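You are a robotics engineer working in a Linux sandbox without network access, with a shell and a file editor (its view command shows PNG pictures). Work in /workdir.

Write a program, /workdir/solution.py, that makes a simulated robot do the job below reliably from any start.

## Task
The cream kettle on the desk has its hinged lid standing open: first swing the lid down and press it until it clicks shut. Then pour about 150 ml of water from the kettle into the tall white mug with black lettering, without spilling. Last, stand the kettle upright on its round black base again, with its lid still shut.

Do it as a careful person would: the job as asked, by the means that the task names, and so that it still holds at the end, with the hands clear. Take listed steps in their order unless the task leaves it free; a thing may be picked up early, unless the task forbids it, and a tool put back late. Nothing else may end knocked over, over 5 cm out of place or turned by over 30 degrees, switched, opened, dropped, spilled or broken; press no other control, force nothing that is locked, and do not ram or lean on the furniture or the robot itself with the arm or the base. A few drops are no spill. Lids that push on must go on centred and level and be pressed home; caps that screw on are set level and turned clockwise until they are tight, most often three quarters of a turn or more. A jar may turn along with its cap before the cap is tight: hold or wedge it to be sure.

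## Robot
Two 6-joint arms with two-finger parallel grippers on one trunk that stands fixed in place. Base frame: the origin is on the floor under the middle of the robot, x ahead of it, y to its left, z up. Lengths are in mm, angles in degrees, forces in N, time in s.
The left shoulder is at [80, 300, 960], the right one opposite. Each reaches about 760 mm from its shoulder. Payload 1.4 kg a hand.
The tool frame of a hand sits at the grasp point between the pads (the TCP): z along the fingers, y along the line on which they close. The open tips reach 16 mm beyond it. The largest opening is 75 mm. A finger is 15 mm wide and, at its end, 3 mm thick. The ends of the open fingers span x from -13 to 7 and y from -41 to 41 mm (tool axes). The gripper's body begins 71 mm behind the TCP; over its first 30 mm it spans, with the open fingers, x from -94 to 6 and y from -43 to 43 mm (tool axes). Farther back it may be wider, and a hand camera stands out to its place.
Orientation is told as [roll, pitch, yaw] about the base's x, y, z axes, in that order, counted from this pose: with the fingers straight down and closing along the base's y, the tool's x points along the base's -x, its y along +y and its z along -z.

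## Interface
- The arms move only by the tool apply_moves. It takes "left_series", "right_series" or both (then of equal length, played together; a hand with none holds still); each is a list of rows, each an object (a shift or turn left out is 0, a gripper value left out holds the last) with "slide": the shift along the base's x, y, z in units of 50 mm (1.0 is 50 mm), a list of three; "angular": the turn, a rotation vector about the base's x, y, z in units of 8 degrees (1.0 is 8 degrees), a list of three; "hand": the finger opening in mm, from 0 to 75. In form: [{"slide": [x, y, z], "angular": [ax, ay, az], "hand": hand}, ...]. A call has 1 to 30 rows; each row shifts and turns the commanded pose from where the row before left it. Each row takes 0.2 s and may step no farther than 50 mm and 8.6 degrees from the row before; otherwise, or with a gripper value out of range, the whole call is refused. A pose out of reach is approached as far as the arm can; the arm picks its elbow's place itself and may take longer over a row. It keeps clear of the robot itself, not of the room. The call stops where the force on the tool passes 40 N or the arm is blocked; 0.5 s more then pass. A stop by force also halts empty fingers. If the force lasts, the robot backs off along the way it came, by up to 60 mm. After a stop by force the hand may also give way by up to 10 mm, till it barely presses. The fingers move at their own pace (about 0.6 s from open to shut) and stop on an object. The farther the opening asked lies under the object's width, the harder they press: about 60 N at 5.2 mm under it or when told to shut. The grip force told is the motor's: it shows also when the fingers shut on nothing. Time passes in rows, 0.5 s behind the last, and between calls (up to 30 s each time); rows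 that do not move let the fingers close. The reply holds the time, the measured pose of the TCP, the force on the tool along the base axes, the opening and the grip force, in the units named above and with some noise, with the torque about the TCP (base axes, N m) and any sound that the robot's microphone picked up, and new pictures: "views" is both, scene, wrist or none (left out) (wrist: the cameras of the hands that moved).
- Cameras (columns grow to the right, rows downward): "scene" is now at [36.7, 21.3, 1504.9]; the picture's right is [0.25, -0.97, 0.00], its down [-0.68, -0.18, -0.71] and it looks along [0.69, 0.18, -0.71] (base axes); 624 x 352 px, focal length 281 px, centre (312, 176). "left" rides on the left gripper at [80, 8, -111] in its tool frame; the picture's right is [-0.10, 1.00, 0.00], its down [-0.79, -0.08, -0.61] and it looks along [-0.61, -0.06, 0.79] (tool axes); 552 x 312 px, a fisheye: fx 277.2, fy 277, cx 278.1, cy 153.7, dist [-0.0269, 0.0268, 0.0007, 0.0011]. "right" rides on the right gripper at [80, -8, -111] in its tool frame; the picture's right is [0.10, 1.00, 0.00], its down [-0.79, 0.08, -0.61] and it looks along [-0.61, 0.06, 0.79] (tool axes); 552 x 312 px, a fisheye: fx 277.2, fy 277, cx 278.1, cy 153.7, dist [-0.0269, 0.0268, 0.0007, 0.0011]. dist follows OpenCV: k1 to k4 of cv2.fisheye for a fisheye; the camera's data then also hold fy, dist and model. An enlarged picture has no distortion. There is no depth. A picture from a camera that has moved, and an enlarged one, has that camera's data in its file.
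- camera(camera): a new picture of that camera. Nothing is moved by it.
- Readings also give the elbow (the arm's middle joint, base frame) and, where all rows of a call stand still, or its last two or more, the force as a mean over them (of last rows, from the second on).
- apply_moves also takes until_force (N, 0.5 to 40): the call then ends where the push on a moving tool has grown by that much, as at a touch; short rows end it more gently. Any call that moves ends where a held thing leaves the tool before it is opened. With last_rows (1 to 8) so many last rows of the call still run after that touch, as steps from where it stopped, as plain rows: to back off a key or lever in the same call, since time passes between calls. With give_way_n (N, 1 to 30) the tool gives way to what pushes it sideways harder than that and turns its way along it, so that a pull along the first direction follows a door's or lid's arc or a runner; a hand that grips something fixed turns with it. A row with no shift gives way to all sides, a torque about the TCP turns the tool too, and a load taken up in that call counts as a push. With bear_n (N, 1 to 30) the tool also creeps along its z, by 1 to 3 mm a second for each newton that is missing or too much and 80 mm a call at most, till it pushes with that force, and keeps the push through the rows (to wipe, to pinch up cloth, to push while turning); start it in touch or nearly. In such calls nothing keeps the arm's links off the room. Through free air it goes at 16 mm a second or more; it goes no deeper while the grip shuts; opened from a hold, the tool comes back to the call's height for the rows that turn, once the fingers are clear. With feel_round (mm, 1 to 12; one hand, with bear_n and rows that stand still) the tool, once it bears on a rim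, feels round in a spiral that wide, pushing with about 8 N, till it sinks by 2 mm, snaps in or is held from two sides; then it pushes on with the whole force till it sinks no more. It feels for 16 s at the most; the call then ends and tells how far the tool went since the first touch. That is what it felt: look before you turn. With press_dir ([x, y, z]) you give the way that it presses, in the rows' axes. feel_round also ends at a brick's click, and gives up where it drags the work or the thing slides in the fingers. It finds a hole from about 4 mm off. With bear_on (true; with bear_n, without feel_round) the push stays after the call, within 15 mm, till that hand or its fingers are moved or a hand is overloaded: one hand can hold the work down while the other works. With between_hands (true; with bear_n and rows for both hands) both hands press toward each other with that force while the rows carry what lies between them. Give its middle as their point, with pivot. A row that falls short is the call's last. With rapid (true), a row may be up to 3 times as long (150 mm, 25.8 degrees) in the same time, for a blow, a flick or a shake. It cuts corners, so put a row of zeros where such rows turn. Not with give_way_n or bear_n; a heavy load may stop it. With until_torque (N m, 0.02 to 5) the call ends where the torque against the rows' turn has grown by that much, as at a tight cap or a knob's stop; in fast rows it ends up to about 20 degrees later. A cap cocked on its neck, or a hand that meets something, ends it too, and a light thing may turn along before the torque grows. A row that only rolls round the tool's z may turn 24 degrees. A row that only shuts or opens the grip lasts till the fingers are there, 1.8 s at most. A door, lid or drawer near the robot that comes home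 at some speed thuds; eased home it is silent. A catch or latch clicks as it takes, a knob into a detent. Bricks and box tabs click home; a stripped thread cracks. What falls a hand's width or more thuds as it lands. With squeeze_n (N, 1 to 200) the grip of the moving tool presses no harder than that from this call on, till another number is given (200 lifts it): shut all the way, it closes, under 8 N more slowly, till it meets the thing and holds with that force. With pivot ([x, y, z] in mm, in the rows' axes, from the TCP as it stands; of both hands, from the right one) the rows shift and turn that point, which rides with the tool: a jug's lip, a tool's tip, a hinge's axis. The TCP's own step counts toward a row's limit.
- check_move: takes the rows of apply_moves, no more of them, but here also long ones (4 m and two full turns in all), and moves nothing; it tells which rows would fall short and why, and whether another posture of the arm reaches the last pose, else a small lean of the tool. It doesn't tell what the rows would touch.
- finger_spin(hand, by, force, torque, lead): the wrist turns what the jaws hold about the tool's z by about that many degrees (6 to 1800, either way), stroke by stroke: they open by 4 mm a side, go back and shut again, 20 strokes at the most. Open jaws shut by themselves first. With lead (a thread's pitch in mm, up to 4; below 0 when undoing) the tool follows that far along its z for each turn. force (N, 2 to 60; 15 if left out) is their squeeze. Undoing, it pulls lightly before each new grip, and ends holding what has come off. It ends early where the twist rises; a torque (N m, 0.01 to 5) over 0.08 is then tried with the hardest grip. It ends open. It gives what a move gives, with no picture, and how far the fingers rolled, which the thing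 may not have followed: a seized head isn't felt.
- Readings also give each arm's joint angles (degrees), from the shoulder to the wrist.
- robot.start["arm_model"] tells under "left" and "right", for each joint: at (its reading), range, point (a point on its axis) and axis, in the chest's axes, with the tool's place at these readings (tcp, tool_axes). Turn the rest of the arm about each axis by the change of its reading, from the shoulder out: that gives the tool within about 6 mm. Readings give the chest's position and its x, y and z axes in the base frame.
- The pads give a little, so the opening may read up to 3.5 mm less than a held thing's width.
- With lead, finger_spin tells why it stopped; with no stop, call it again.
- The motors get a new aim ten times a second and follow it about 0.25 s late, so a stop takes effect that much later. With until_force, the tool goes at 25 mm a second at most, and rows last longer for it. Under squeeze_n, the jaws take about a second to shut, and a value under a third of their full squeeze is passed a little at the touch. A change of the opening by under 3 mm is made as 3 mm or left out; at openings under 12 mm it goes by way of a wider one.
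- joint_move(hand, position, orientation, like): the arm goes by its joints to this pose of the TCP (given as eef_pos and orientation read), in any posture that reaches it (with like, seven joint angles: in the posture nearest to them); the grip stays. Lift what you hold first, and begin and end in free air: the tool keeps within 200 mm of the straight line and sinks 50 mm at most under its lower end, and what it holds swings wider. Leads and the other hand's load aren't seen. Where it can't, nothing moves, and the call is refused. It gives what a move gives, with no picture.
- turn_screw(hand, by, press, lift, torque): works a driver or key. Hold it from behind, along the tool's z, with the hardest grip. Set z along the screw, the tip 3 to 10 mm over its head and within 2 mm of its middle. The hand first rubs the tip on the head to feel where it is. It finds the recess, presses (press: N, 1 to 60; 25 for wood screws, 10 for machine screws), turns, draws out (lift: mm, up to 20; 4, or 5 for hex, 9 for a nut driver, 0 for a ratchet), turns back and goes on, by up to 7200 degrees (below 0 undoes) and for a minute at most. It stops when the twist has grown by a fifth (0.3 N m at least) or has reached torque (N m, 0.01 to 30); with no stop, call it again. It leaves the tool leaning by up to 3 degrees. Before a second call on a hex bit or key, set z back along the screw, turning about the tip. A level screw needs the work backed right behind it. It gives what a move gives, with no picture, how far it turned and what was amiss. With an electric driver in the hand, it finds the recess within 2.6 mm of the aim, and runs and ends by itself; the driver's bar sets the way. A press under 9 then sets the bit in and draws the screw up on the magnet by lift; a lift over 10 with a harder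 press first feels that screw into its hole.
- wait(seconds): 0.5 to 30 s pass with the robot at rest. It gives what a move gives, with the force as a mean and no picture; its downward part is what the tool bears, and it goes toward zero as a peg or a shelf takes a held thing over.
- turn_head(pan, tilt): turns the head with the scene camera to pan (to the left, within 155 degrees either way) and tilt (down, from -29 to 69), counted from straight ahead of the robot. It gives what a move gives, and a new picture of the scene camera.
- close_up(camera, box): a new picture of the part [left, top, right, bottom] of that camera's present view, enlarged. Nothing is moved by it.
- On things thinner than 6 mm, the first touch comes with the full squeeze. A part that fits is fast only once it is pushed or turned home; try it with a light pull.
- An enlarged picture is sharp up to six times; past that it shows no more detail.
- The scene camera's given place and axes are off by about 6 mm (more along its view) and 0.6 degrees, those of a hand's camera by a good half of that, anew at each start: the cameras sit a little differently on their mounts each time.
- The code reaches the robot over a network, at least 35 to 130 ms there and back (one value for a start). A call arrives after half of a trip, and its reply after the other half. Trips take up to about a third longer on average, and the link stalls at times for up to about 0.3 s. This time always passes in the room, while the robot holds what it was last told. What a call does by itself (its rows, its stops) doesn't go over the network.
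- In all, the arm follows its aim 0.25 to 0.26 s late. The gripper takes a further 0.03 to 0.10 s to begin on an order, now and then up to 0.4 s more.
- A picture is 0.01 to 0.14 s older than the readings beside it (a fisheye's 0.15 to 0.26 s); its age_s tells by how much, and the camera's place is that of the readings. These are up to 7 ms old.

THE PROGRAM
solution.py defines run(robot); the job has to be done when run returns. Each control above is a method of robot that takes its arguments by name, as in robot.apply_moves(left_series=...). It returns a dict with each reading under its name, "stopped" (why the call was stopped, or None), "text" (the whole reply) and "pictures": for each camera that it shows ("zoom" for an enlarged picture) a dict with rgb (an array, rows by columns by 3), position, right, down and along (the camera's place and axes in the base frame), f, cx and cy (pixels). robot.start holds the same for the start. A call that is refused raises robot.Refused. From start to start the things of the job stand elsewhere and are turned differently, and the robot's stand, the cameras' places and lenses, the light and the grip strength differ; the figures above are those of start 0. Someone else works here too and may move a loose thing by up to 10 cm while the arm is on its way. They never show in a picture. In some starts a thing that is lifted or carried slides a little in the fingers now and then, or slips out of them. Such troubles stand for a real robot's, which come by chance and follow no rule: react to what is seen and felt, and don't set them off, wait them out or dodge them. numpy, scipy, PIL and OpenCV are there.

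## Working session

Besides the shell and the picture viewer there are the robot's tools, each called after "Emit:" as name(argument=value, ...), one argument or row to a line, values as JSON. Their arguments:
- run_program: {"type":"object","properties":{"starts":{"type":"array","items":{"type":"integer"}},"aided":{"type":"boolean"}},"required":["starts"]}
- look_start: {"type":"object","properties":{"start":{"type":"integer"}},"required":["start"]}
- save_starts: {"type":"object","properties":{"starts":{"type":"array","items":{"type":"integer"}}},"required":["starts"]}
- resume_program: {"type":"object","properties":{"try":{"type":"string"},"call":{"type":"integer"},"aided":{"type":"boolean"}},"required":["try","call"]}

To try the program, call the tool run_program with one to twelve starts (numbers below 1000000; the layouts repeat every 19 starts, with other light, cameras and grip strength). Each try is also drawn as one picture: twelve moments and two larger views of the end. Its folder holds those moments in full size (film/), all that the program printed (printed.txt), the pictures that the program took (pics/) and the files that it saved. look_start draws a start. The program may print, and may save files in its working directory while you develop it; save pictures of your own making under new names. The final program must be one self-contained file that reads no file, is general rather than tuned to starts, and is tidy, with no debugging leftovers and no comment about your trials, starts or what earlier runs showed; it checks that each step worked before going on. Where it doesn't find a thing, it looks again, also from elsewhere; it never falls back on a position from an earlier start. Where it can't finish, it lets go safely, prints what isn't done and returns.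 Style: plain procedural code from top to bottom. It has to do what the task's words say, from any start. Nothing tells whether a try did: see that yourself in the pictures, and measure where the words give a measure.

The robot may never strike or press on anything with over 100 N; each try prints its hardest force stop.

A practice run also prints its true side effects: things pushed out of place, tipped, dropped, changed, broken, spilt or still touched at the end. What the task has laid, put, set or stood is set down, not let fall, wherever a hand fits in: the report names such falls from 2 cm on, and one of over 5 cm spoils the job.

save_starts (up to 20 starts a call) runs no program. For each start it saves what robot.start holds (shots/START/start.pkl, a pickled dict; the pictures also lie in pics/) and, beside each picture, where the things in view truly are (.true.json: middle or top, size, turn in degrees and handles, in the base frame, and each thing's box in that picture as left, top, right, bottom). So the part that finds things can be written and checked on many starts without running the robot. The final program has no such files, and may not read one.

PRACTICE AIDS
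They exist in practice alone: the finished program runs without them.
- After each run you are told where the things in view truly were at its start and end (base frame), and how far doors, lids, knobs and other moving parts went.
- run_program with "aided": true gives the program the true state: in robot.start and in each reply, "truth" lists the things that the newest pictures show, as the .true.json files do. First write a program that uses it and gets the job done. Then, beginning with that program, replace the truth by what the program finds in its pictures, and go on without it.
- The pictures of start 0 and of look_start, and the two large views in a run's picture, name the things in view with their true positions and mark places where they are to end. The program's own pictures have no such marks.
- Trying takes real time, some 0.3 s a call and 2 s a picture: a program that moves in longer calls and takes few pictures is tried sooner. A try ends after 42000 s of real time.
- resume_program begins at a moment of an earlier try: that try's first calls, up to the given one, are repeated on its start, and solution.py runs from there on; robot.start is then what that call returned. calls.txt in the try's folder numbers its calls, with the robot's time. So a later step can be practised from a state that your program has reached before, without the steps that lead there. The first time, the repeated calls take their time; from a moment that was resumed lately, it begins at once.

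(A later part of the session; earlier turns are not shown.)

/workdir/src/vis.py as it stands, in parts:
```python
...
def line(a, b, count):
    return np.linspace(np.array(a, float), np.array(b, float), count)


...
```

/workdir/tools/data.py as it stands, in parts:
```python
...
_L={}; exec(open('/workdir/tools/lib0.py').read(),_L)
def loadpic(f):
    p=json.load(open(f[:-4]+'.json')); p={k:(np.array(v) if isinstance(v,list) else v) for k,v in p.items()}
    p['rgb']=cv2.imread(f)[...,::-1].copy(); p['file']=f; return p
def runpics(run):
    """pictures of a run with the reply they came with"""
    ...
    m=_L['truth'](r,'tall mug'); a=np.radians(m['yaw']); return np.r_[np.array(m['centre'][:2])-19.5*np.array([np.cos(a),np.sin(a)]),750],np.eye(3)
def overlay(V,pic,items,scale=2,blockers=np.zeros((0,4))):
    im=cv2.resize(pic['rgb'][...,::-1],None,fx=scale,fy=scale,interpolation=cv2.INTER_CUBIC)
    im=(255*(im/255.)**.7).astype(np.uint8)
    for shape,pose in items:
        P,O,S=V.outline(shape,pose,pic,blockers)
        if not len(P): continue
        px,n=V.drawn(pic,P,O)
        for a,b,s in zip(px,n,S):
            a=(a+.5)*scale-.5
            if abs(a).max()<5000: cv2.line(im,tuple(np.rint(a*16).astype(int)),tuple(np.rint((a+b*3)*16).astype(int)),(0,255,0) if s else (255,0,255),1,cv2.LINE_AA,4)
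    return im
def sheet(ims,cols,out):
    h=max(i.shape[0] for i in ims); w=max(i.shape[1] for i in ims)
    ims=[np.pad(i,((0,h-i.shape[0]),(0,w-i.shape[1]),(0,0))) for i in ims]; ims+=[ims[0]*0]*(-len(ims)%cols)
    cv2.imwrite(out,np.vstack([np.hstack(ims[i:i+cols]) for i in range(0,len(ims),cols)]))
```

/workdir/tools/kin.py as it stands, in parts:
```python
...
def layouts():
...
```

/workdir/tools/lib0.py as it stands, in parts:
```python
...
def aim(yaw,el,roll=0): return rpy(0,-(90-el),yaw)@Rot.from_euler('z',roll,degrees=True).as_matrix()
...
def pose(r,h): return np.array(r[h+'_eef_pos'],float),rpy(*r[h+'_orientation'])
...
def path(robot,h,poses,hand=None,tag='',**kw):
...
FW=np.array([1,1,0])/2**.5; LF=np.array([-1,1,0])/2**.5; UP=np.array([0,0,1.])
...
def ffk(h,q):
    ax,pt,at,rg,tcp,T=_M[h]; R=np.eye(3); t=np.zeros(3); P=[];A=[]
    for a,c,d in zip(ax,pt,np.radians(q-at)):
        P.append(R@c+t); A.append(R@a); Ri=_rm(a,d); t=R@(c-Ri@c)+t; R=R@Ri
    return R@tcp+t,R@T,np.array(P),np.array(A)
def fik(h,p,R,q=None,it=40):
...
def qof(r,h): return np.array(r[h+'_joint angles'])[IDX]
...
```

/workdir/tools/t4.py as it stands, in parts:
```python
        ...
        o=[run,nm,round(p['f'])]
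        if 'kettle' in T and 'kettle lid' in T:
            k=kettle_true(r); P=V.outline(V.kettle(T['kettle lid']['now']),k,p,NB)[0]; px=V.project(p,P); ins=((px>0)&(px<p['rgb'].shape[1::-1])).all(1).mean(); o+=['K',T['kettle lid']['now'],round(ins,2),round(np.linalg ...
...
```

View /workdir/v/o.png

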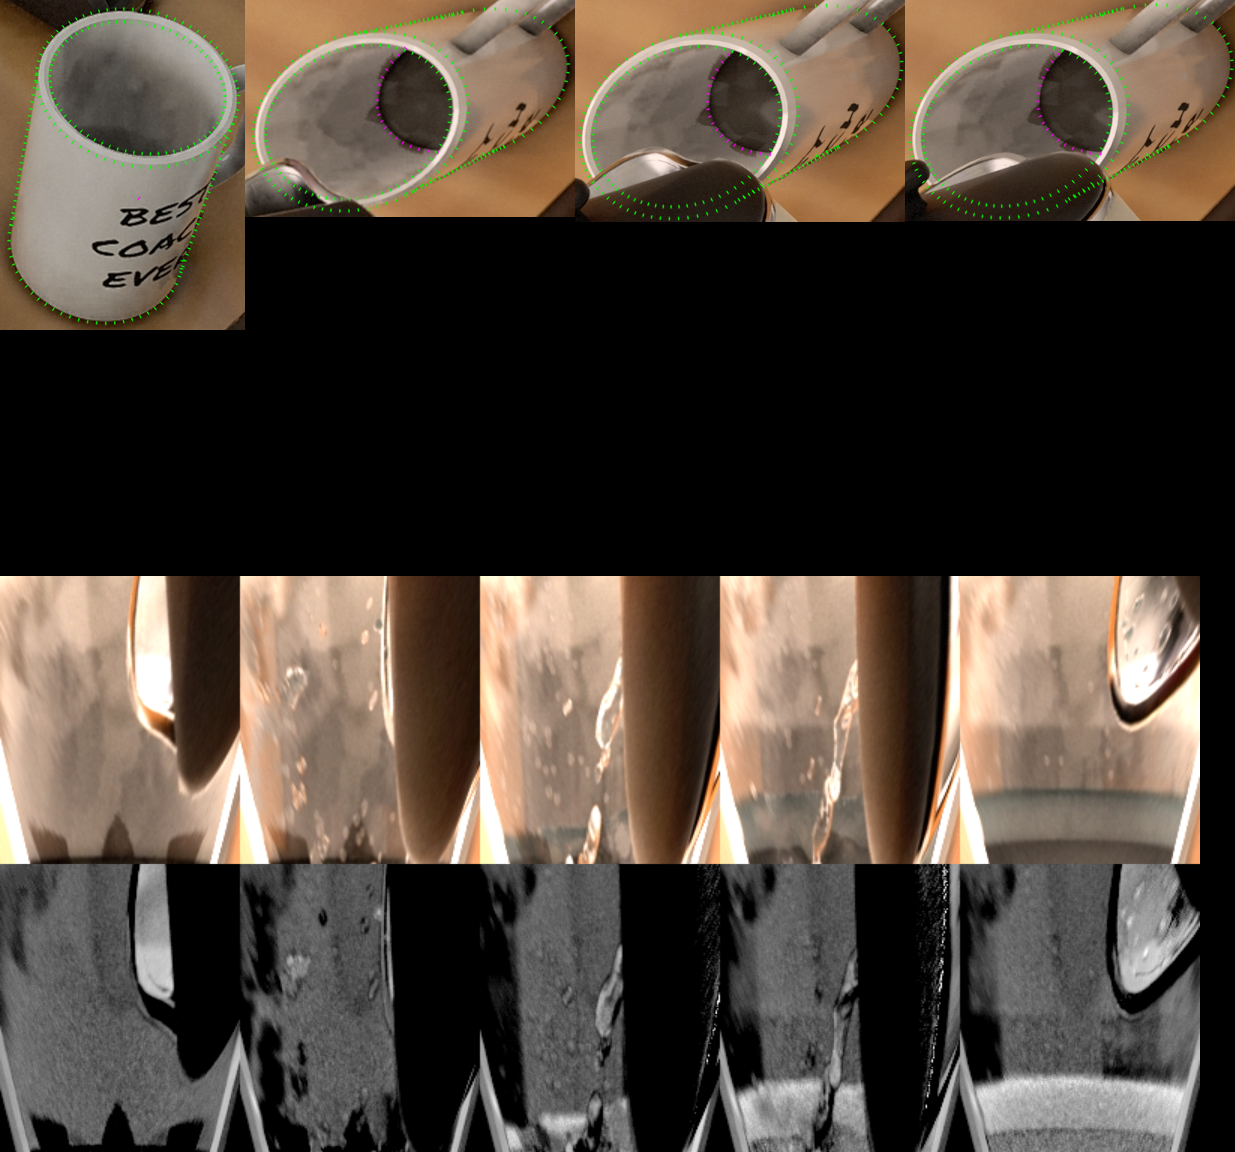

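```bash
cd /workdir/tools && cat > t7.py <<'E'
import pickle,json,numpy as np
exec(open('lib0.py').read())
from kin import layouts
g=np.mgrid[-80:80:2.,-80:80:2.,23:196:2.].reshape(3,-1).T; g=g[np.hypot(g[:,0],g[:,1])<76-.1*(g[:,2]-20)]
print([(t,int(8e-3*(((g-[72,0,196])@[-np.sin(np.radians(t)),0,np.cos(np.radians(t))])<0).sum())) for t in range(40,95,5)])
s=pickle.load(open('../shots/16/start.pkl','rb')); print([k for k in s]); print(s['chest position'],s['chest axes'])
L=pickle.load(open('../runs/024_start0/log.pkl','rb'))+pickle.load(open('../runs/022_start0/log.pkl','rb'))
E=[[np.linalg.norm(ffk(h,qof(r,h))[0]-pose(r,h)[0]),np.degrees(Rot.from_matrix(ffk(h,qof(r,h))[1]@pose(r,h)[1].T).magnitude())] for r in L if 'left_joint angles' in r for h in('left','right')]
print('model vs reading',np.max(E,0))
for i,(K,M,y) in enumerate(layouts()):
    s=pickle.load(open(f'../shots/{i}/start.pkl','rb'))
    P=np.r_[K,0]+FW*22+LF*28+UP*969; yaw=np.degrees(np.arctan2(P[1]-300,P[0]-60)); o=[]
    for el in (40,45,50,55,60,65):
        R=aim(yaw,el); q,m=fik('left',P-R@[7,0,16],R); q2,m2=fik('left',P+UP*70-FW*20-R@[7,0,16],R); o.append((int(q[2]) if m>-30 else -1,int(q2[2])))
    print(i,K,M.round(),y,np.round(s['left_eef_pos']),np.round(s['right_eef_pos']),o if i<8 else '')
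E
python3 t7.py
```

```text
[(40, 1728), (45, 1559), (50, 1345), (55, 1097), (60, 860), (65, 645), (70, 454), (75, 289), (80, 153), (85, 52), (90, 3)]
['stopped', 'text', 'time_s', 'left_eef_pos', 'left_orientation', 'left_wrist_force', 'left_wrist_torque', 'left_opening', 'left_grasp_force', 'left_joint angles', 'left_elbow', 'right_eef_pos', 'right_orientation', 'right_wrist_force', 'right_wrist_torque', 'right_opening', 'right_grasp_force', 'right_joint angles', 'right_elbow', 'chest position', 'chest axes', 'head pan, tilt', 'pictures', 'arm_model']
[-0.0, -0.2, 960.0] [[1.0, 0.0, 0.0], [0.0, 1.0, 0.0], [0.0, 0.0, 1.0]]
model vs reading [0.9 0.1]
0 [615. 120.] [ 540. -147.] -65.0 [399. 299. 885.] [ 296. -246.  884.] [(76, 62), (66, 48), (53, 18), (33, 8), (7, 8), (-1, 8)]
1 [651.  85.] [ 583. -180.] -119.0 [398. 298. 886.] [ 307. -299.  885.] [(57, 35), (40, 4), (2, 4), (-1, 5), (-1, 5), (-1, 5)]
2 [651.  85.] [ 539. -131.] -148.0 [398. 297. 886.] [ 309. -300.  885.] [(57, 35), (40, 4), (2, 4), (-1, 5), (-1, 5), (-1, 5)]
3 [615. 120.] [ 534. -161.] -15.0 [397. 298. 884.] [ 299. -244.  884.] [(76, 62), (66, 48), (53, 18), (33, 8), (7, 8), (-1, 8)]
4 [651.  85.] [ 500. -132.] 164.0 [398. 301. 886.] [ 307. -302.  884.] [(57, 35), (40, 4), (2, 4), (-1, 5), (-1, 5), (-1, 5)]
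5 [615. 120.] [473. -57.] 111.0 [396. 300. 887.] [ 300. -246.  884.] [(76, 62), (66, 48), (53, 18), (33, 8), (7, 8), (-1, 8)]
6 [651. 156.] [514. -74.] 79.0 [398. 303. 886.] [ 301. -246.  885.] [(65, 49), (52, 23), (31, 4), (3, 5), (-1, 5), (-1, 5)]
7 [615. 120.] [ 510. -103.] 134.0 [398. 297. 886.] [ 300. -244.  885.] [(76, 62), (66, 48), (53, 18), (33, 8), (7, 8), (-1, 8)]
8 [615. 120.] [481. -87.] 163.0 [398. 299. 886.] [ 300. -244.  885.] 
9 [651.  85.] [ 501. -146.] 116.0 [399. 300. 886.] [ 307. -298.  885.] 
10 [615. 120.] [ 522. -179.] 141.0 [398. 299. 885.] [ 296. -247.  884.] 
11 [686. 120.] [ 540. -151.] -45.0 [398. 300. 885.] [ 307. -301.  884.] 
12 [651. 156.] [ 599. -147.] 129.0 [398. 298. 887.] [ 297. -247.  885.] 
13 [651. 156.] [ 599. -139.] 176.0 [398. 299. 885.] [ 295. -245.  884.] 
14 [651. 156.] [ 530. -109.] 145.0 [399. 300. 885.] [ 300. -244.  884.] 
15 [615. 120.] [ 545. -148.] 134.0 [395. 301. 887.] [ 300. -246.  884.] 
16 [580. 156.] [471. -94.] 172.0 [398. 304. 885.] [ 484. -198.  874.] 
17 [615. 120.] [500. -59.] 133.0 [397. 299. 885.] [ 300. -244.  884.] 
18 [615. 191.] [487. -88.] 42.0 [398. 300. 885.] [ 299. -244.  884.] 
```

```bash
mkdir -p /workdir/src && cd /workdir/src && cat > p1.py <<'E'
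"""Shut the kettle's lid, pour 150 ml into the tall white mug and stand the kettle on its base again."""
import cv2
import numpy as np
from numpy.linalg import inv, norm
from scipy.ndimage import gaussian_filter1d
from scipy.spatial.transform import Rotation

X, Y, Z = np.eye(3)
DESK = 750.0
SEAT = 16.0
LIP = np.array([72.0, 0.0, 196.0])
HINGE = np.array([-61.0, 0.0, 199.0])
LID_OPEN = 82.0
DARK, PALE, EITHER = range(3)
ALL = False
D = dict(rb=78.0, zb=20.0, rt=60.0, rl=56.3, zl=199.0, tl=1.5, flat=41.0, hr=10.1, lx=-0.6,
         h0=178., h1=120., h2=179., h3=126., h4=45., h5=40., hs=12.,
         g0=55., g1=85., gz0=32., gz1=150.,
         mr=38.3, mw=2.1, mz=123.0, mo=40.3, mb=38.5, mf=5.5, fr=33.8, fz=7.7, br=86.5, bz=20.0, bt=3.0, bo=89.5, bf=2.0)


# ---------------------------------------------------------------- poses

def unit(v):
    return v / norm(v, axis=-1, keepdims=True)


def pose_of(place=(0, 0, 0), turn=(0, 0, 0)):
    """4 x 4 pose from a place and a rotation vector in degrees."""
    pose = np.eye(4)
    pose[:3, :3] = cv2.Rodrigues(np.radians(turn))[0]
    pose[:3, 3] = place
    return pose


def moved(pose, points):
    return points @ pose[:3, :3].T + pose[:3, 3]


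def turn_between(start, end):
    return Rotation.from_matrix(end[:3, :3] @ start[:3, :3].T).as_rotvec(degrees=True)


def turned_about(pivot, turn):
    return pose_of(pivot, turn) @ pose_of(-pivot)


def heading(vector):
    return np.degrees(np.arctan2(vector[1], vector[0]))


def standing(pose, height):
    """The same pose, set upright at the given height."""
    return pose_of([*pose[:2, 3], height], Z * heading(pose[:3, 0]))


def pointing(place, yaw, dip):
    """Tool pose with the fingers along a heading and dipped below the level, the camera under them."""
    return pose_of(place, Z * yaw) @ pose_of(turn=Y * (90 + dip))


# ---------------------------------------------------------------- shapes

def ring(radius, height, count, start=0, end=360):
    a = np.radians(start + (end - start) * (np.arange(count) + 0.5) / count)
    return np.c_[radius * np.cos(a), radius * np.sin(a), np.full(count, height)]


def chain(start, end, radii):
    """Balls along a line, as rows of x, y, z, radius."""
    return np.c_[np.linspace(start, end, len(radii)), radii]


def kettle_shape(lid_angle):
    """Outlines are tubes: middle line, radius, which sides to draw, and shade. The spout points along x."""
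    d = D
    wall = lambda z: d["rb"] + (d["rt"] - d["rb"]) * (z - d["zb"]) / (190 - d["zb"])
    corners = np.array([[-30, 0, d["h0"]], [-d["h1"], 0, d["h2"]], [-d["h3"], 0, d["h4"]], [-40, 0, d["h5"]]])
    bends = np.vstack([np.linspace(a, b, n, endpoint=False) for a, b, n in zip(corners, corners[1:], (18, 27, 18))])
    handle = gaussian_filter1d(bends, d["hs"] / 5, axis=0, truncate=6)[8:-9]
    swing = turned_about(HINGE, -Y * lid_angle) @ pose_of(X * d["lx"])
    cut = np.degrees(np.arccos(d["flat"] / d["rl"]))
    lid = ring(d["rl"], d["zl"], 70, cut, 360 - cut)
    heights, window = np.linspace(d["zb"], 190, 36), np.linspace(d["gz0"], d["gz1"], 20)
    gauge = lambda a: np.c_[np.outer(wall(window), [np.cos(np.radians(a)), np.sin(np.radians(a))]), window]
    tubes = [(ring(d["rb"], d["zb"], 90), 0, [1], PALE),
             (np.outer(heights, Z), wall(heights), [-1, 1], EITHER),
             (gauge(d["g0"]), 0, [1], DARK), (gauge(d["g1"]), 0, [-1], DARK),
             (handle, d["hr"], [-1, 1], DARK),
             (moved(swing, lid), d["tl"], [1], DARK),
             (moved(swing, np.linspace(lid[-1], lid[0], 16)), d["tl"], [1], DARK)]
    return dict(tubes=tubes, middle=Z * 110, size=150, balls=np.c_[handle, np.full(len(handle), d["hr"] - 0.7)],
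                solid=lambda r, z: (z > 0) & (z < 196) & (r < wall(z) - 1))


def mug_shape():
    d = D
    tubes = [(ring(d["mr"], d["mz"], 70), d["mw"], [-1, 1], PALE),
             (np.outer(np.linspace(10, 119, 24), Z), np.linspace(d["mb"], d["mo"], 24), [-1, 1], PALE),
             (ring(d["mb"] - d["mf"], d["mf"], 60), d["mf"], [1], PALE)]
    return dict(tubes=tubes, middle=Z * 70, size=80, balls=np.zeros((0, 4)),
                solid=lambda r, z: (z > 0) & (z < 122) & (r < 37.5) & ((r > 33) | (z < 8)))


def base_shape():
    d = D
    tubes = [(ring(d["br"], d["bz"], 100), d["bt"], [1], DARK), (ring(d["bo"] - d["bf"], d["bf"], 100), d["bf"], [1], DARK)]
    return dict(tubes=tubes, middle=Z * 12, size=100, balls=np.zeros((0, 4)), against_itself=True,
                solid=lambda r, z: (z > 0) & (z < 20) & (r < 87))


def kettle_balls(kettle):
    """Balls that roughly fill the kettle, to tell what it hides."""
    balls = np.vstack([np.c_[ring(58 - z / 10, z, 16), np.full(16, 24)] for z in range(20, 200, 21)]
                      + [chain(Z * 60, Z * 160, [65, 62, 58]), chain([-120, 0, 45], [-120, 0, 178], [16] * 9),
                         [[62, 0, 188, 17], [12, 0, 218, 17]]])
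    return np.c_[moved(kettle, balls[:, :3]), balls[:, 3]]


# ---------------------------------------------------------------- finding a shape in a picture

def project(pic, points):
    d = points - pic["position"]
    x, y, z = d @ pic["right"], d @ pic["down"], d @ pic["along"]
    if pic.get("model") == "fisheye":
        r = np.hypot(x, y) + 1e-9
        t = np.arctan2(r, z)
        scale = t * np.polyval([*pic["dist"][::-1], 1], t * t) / r
    else:
        scale = 1 / np.maximum(z, 1)
    return np.stack([pic["cx"] + pic["f"] * x * scale, pic["cy"] + pic.get("fy", pic["f"]) * y * scale], -1)


def hidden(points, eye, balls):
    """Which points the balls hide from the eye."""
    balls = balls[norm(balls[:, :3] - eye, axis=1) > balls[:, 3]]
    to, reach = balls[:, :3] - eye, norm(points - eye, axis=-1, keepdims=True)
    along = (points - eye) / reach @ to.T
    nearest = np.clip(along, 0, reach)
    return ((to ** 2).sum(1) - 2 * along * nearest + nearest ** 2 < balls[:, 3] ** 2).any(-1)


def outline(pic, shape, pose):
    """The shape's visible edge points, their pixels, their outward normals in the picture and their shades."""
    eye = moved(inv(pose), pic["position"])
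    parts = []
    for middle, radius, sides, shade in shape["tubes"]:
        radius = np.broadcast_to(radius, len(middle))[:, None]
        step = np.gradient(middle, axis=0)
        tangent, taper = unit(step), -np.gradient(radius, axis=0) / norm(step, axis=1, keepdims=True)
        along = ((eye - middle) * tangent).sum(1, keepdims=True)
        across = eye - middle - along * tangent
        lean = np.clip((radius - taper * along) / norm(across, axis=1, keepdims=True), -1, 1)
        for side in sides:
            normal = lean * unit(across) + side * np.sqrt(1 - lean ** 2) * unit(np.cross(tangent, across))
            parts.append((middle + radius * normal, normal + taper * tangent, np.full(len(middle), shade)))
    points, outward, shades = map(np.concatenate, zip(*parts))
    sight = unit(eye - points)
    ray = points[:, None] + sight[:, None] * np.arange(-60 if shape.get("against_itself") else 3, 180, 4.0)[:, None]
    seen = ~shape["solid"](np.hypot(ray[..., 0], ray[..., 1]), ray[..., 2]).any(1) & ~hidden(points, eye, shape["balls"])
    ahead, outside = moved(pose, points + 0.2 * np.cross(outward, sight)), moved(pose, points + 0.2 * outward)
    points = moved(pose, points)
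    pixels = project(pic, points)
    normals = unit(project(pic, ahead) - pixels) @ [[0, 1], [-1, 0]]
    normals *= np.sign(((project(pic, outside) - pixels) * normals).sum(1, keepdims=True))
    seen &= ~hidden(points, pic["position"], pic["blockers"])
    if ALL:
        return points, pixels, normals, shades, seen
    return points[seen], pixels[seen], normals[seen], shades[seen]


def slopes(pic, blur):
    """For each shade, the gradient that points out of a thing of that shade on the orange desk."""
    rgb = cv2.GaussianBlur(pic["rgb"].astype(np.float32), (0, 0), blur)
    floor = 0.1 * np.percentile(rgb[::4, ::4], 90) + 2
    red, blue = (np.dstack(np.gradient(np.log(rgb[..., channel] + floor))[::-1]) for channel in (0, 2))
    return 2.5 * blur * np.array([red, -blue, blue])


def strength(gradient, pixels, normals, shades):
    """How much each pixel looks like an edge with that normal and shade, from 0 to 1."""
    u, v = np.moveaxis(np.rint(pixels).astype(int), -1, 0)
    inside = (u >= 0) & (u < gradient.shape[2]) & (v >= 0) & (v < gradient.shape[1])
    g = gradient[shades, v * inside, u * inside]
    across = g[..., 0] * normals[..., 0] + g[..., 1] * normals[..., 1]
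    aside = g[..., 0] * normals[..., 1] - g[..., 1] * normals[..., 0]
    rise = np.maximum(np.where(shades == EITHER, abs(across), across) - abs(aside), 0) * inside
    return rise / (rise + 0.15)


def refine(pic, gradient, shape, start, spread, windows):
    """Pull a pose onto the picture's edges, held to its start by spread (mm along and degrees about x, y, z).

    Gives the share of the outline that lies on edges, and the pose."""
    pose, change, stiffness = start, np.zeros(6), 1 / np.array(spread, float) ** 2
    pivot = moved(start, shape["middle"])
    for window in windows:
        edge = outline(pic, shape, pose)
        inside = ((edge[1] > 2) & (edge[1] < np.array(pic["rgb"].shape[1::-1]) - 3)).all(1)
        if inside.sum() < 30:
            return 0.0, start
        points, pixels, normals, shades = (part[inside] for part in edge)
        offsets = np.arange(-window, window + 0.1, 0.5)
        response = strength(gradient, pixels[:, None] + normals[:, None] * offsets[:, None], normals[:, None], shades[:, None])
        response = response ** 3 * np.exp(-0.5 * (offsets / window) ** 2)
        peak = response * (abs(offsets - offsets[response.argmax(1), None]) <= 1.5)
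        miss, trust = peak @ offsets / (peak.sum(1) + 1e-9), response.max(1) ** (1 / 3)
        motions = [X, Y, Z] + [np.radians(np.cross(axis, points - pivot - change[:3])) for axis in (X, Y, Z)]
        jacobian = np.array([((project(pic, points + 0.1 * m) - pixels) * normals).sum(1) / 0.1 for m in motions])
        step = np.zeros(6)
        for _ in range(5):
            weighted = jacobian * 0.2 * (trust / (1 + ((miss - step @ jacobian) / (0.4 * window)) ** 2)) ** 2
            step = np.linalg.solve(weighted @ jacobian.T + np.diag(stiffness), weighted @ miss - stiffness * change)
        change += step
        pose = pose_of(change[:3]) @ turned_about(pivot, change[3:]) @ start
    return (trust * (abs(miss - step @ jacobian) < 1.5)).sum() / (len(trust) + 20), pose


def find(pic, shape, guesses, reach, spread, level=False):
    """Search within reach (mm) of each guess, on the level or across the line of sight; gives the share matched and the pose."""
    blur = 1.5 if norm(moved(guesses[0], shape["middle"]) - pic["position"]) > 1.6 * pic["f"] else 3.0
    coarse, fine, hits = slopes(pic, blur), slopes(pic, 1.0), []
    for guess in guesses:
        sight = moved(guess, shape["middle"]) - pic["position"]
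        side = unit(np.cross(Z, sight))
        steps = np.arange(0, reach + 1, 1.3 * blur * norm(sight) / pic["f"])
        steps = np.r_[-steps[:0:-1], steps]
        shifts = (steps[:, None, None] * side + steps[:, None] * np.cross(side, Z if level else unit(sight))).reshape(-1, 3)
        points, _, normals, shades = (part[::2] for part in outline(pic, shape, guess))
        scores = strength(coarse, project(pic, points + shifts[:, None]), normals, shades).sum(1) / (len(points) + 10)
        for _ in range(2):
            best = shifts[scores.argmax()]
            hits.append((scores.max(), pose_of(best) @ guess))
            scores[norm(shifts - best, axis=1) < 12] = 0
    fits = []
    for _, pose in sorted(hits, key=lambda hit: -hit[0])[:4]:
        pose = refine(pic, coarse, shape, pose, spread, blur * np.array([5, 4, 3, 2]))[1]
        fits.append(refine(pic, fine, shape, pose, spread, [5, 3, 2, 2]))
    return max(fits, key=lambda fit: fit[0])
E
cd ../tools && cat > cal.py <<'E'
import sys; sys.path.insert(0,'/workdir/tools'); sys.path.insert(0,'/workdir/src')
from data import loadpic,runpics,sheet,_L
import numpy as np,cv2,pickle,glob,json,types
np.set_printoptions(precision=1,suppress=True,linewidth=170)
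V=types.ModuleType('V')
for f in sorted(glob.glob('/workdir/src/p[0-9].py')): exec(compile(open(f).read(),f,'exec'),V.__dict__)
NB=np.zeros((0,4))
def T4(p): T=np.eye(4); T[:3,3],T[:3,:3]=p; return T
def ktrue(r): return T4(_L['kpose'](r))
def mtrue(r):
    m=_L['truth'](r,'tall mug'); a=np.radians(m['yaw']); return V.pose_of(np.r_[np.array(m['centre'][:2])-19.5*np.array([np.cos(a),np.sin(a)]),750])
def mk(kind): return V.kettle_shape(kind) if not isinstance(kind,str) else getattr(V,kind+'_shape')()
def calibrate(items,free,windows=(8,6,5,4,3,3,2,2),sig=4.):
    """items: [pic,kind,pose,spread,anchor]"""
    G=[V.slopes(it[0],1.0) for it in items]; D0=dict(V.D)
    for w in windows:
        H=np.eye(len(free))/sig**2; b=-np.array([V.D[k]-D0[k] for k in free])/sig**2
        for it,g in zip(items,G):
            pic,kind,pose,spread,anchor=it[:5]; spread=np.array(spread,float)
            sc,pose=V.refine(pic,g,mk(kind),pose,spread,(w+2,w,w)); it[2]=pose; it[5:]=[sc]
            V.ALL=True; P,px,nr,S,seen=V.outline(pic,mk(kind),pose)
            seen&=((px>3)&(px<np.array(pic['rgb'].shape[1::-1])-4)).all(1); J=[]
            for k in free:
                V.D[k]+=.05; p2=V.outline(pic,mk(kind),pose)[1]; V.D[k]-=.05; J.append(((p2-px)*nr).sum(1)*20)
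            V.ALL=False; mid=mk(kind)['middle']; c=V.moved(pose,mid)
            A=np.array([((V.project(pic,P+.1*m)-px)*nr).sum(1)*10 for m in list(np.eye(3))+[np.cross(a,P-c)*np.pi/180 for a in np.eye(3)]]).T[seen]
            J=np.array(J).T[seen]; px,nr,S=px[seen],nr[seen],S[seen]
            off=np.arange(-w,w+.1,.5); r=V.strength(g,px[:,None]+nr[:,None]*off[:,None],nr[:,None],S[:,None])**3*np.exp(-.5*(off/w)**2)
            pk=off[r.argmax(1)]; near=r*(abs(off-pk[:,None])<=1.5); miss=(near*off).sum(1)/(near.sum(1)+1e-9); wt=.3*r.max(1)**(2/3)/(1+(miss/(.6*w))**2)**2
            e=np.zeros(6) if anchor is None else np.r_[c-V.moved(anchor,mid),V.turn_between(anchor,pose)]
            Haa=(A.T*wt)@A+np.diag(1/spread**2); Hja=(J.T*wt)@A; K=Hja@np.linalg.inv(Haa)
            H+=(J.T*wt)@J-K@Hja.T; b+=(J.T*wt)@miss-K@((A.T*wt)@miss-e/spread**2)
        for k,x in zip(free,np.linalg.solve(H,b)): V.D[k]+=x
    print(', '.join(f'{k}={V.D[k]:.1f}' for k in free)); print('sd',np.sqrt(np.diag(np.linalg.inv(H)))); print(np.array([it[5] for it in items])*100)
def crop(pic,items,size=400,balls=False):
    E=[V.outline(pic,s,p) for s,p in items]; px=np.vstack([e[1] for e in E]); H,W=pic['rgb'].shape[:2]
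    lo=np.clip(px.min(0)-8,0,[W-9,H-9]); hi=np.clip(px.max(0)+8,lo+9,[W,H]); sc=size/(hi-lo).max()
    im=cv2.warpAffine(pic['rgb'][...,::-1],np.c_[np.eye(2)*sc,-lo*sc],tuple(((hi-lo)*sc).astype(int)),flags=cv2.INTER_CUBIC); im=(255*(im/255.)**.7).astype(np.uint8)
    for _,px,n,S in E:
        for a,b,s in zip((px-lo)*sc,n,S):
            if abs(a).max()<3000: cv2.line(im,tuple(np.rint(a*16).astype(int)),tuple(np.rint((a+b*3)*16).astype(int)),((255,0,255),(0,255,0),(255,255,0))[s],1,cv2.LINE_AA,4)
    return im
E
cat > t5.py <<'E'
from cal import *
P={}
for run in ('003','004','005','006','023','024'):
    for p in runpics(run+'_start0'):
        if 'scene' not in p['file']: P[run+'/'+p['file'].split('/')[-1][:3]]=p
K0=V.pose_of([615,120,766.],[0,0,45]); items=[]
def add(pic,kind,pose,rad):
    pic['blockers']=NB; sp=[15,15,15,3,3,3.] if rad>30 else [8,8,8,.7,.7,.7]
    sc,q=V.find(pic,mk(kind),[pose],rad,sp); items.append([pic,kind,q,sp,pose if rad<30 else None])
add(loadpic('/workdir/runs/002_start0/pics/002_zoom.png'),81.7,K0,24)
for k,rad in (('003/003',55),('003/006',55),('003/010',55),('003/013',55),('005/036',24),('004/023',45),('006/042',45),('023/079',56),('024/081',56),('004/022',24),('006/046',24)):
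    p=P[k]; add(p,_L['truth'](p['r'],'kettle lid')['now'],ktrue(p['r']),rad)
free=['rb','zb','rt','rl','flat','hr','lx','tl','g0','g1','hs']+['h%d'%i for i in range(6)]
calibrate(items,free,(14,12,10,8,6,5,4,3),8); calibrate(items,free,(4,3,3,2,2,2))
for it in items: print(V.moved(it[2],it[2][:3,3]*0+[0,0,110])-V.moved(ktrue(it[0]['r']) if 'r' in it[0] else K0,np.array([0,0,110])),V.turn_between(ktrue(it[0]['r']) if 'r' in it[0] else K0,it[2]))
sheet([crop(it[0],[(mk(it[1]),it[2])],360) for it in items[:1]+items[2:9]],4,'/workdir/v/o.png')
E
time python3 t5.py
```

```text
Traceback (most recent call last):
  File "/workdir/tools/t5.py", line 12, in <module>
    p=P[k]; add(p,_L['truth'](p['r'],'kettle lid')['now'],ktrue(p['r']),rad)
                  ^^
NameError: name '_L' is not defined

real	0m1.146s
user	0m1.043s
sys	0m0.138s
```

View /workdir/v/o.png

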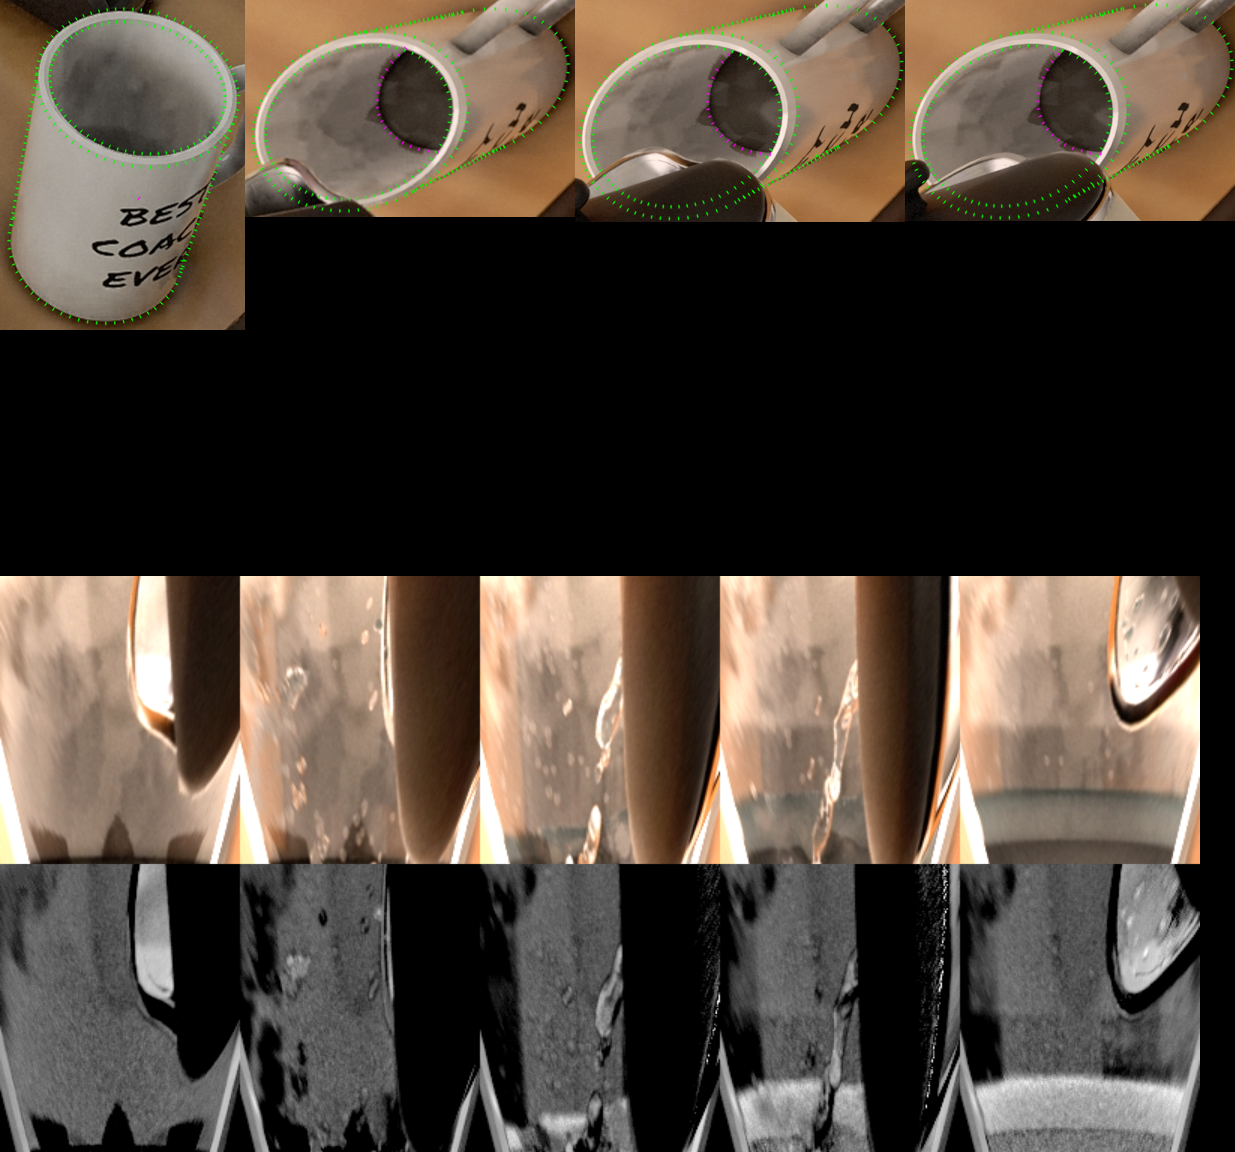

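```bash
cd /workdir/tools && echo "truth=_L['truth']" >> cal.py && sed -i "s/_L\['truth'\]/truth/" t5.py && time python3 t5.py
```

```text
rb=78.9, zb=18.6, rt=60.0, rl=56.6, flat=43.2, hr=10.2, lx=-1.0, tl=1.3, g0=32.8, g1=80.7, hs=20.0, h0=175.8, h1=119.1, h2=181.2, h3=127.2, h4=49.2, h5=31.0
sd [0.4 1.  0.3 0.4 0.6 0.1 0.5 0.3 3.  0.4 1.  1.5 0.6 1.2 0.6 1.5 2.2]
[69.5 50.3 56.1 57.4 62.6 55.8 50.8 50.6 43.4 38.  52.7 41.4]
rb=78.9, zb=19.1, rt=60.2, rl=56.6, flat=42.9, hr=10.2, lx=-0.6, tl=1.2, g0=27.9, g1=80.9, hs=20.2, h0=175.8, h1=118.9, h2=181.4, h3=127.1, h4=49.6, h5=30.9
sd [0.4 1.  0.3 0.4 0.6 0.1 0.5 0.3 2.2 0.4 0.9 1.4 0.6 1.1 0.6 1.4 2. ]
[71.5 54.  61.9 60.2 64.3 57.8 53.3 51.8 46.7 41.4 55.7 42.8]
[ 4.   0.5 -1.1] [0.1 0.4 0.4]
[ 1.   9.  16.8] [ 0.5 -2.5 -0.7]
[ 4.6 11.7 18.6] [-0.3 -3.3 -0.9]
[ 3.3 -0.8 30. ] [-0.8 -3.4 -0.1]
[12.8 -0.1 25.2] [ 0.4 -4.2  0.8]
[ 2.8 -0.1 -0. ] [-0.3 -0.  -0.1]
[-10.2  -3.9  22.7] [-3.8 -5.2  1. ]
[-14.8   0.6  20. ] [-1.3 -3.   1.1]
[-13.1   0.3 -12.4] [ 0.1  6.4 -0.5]
[-11.2  -0.2  -5.2] [-0.4  5.6 -0.6]
[ 1.9 -0.1  1.3] [-0.5 -0.8  0.2]
[ 0.5 -1.9  1.5] [-0.9  0.4  0.1]
real	0m8.428s
user	0m8.413s
sys	0m0.203s
```

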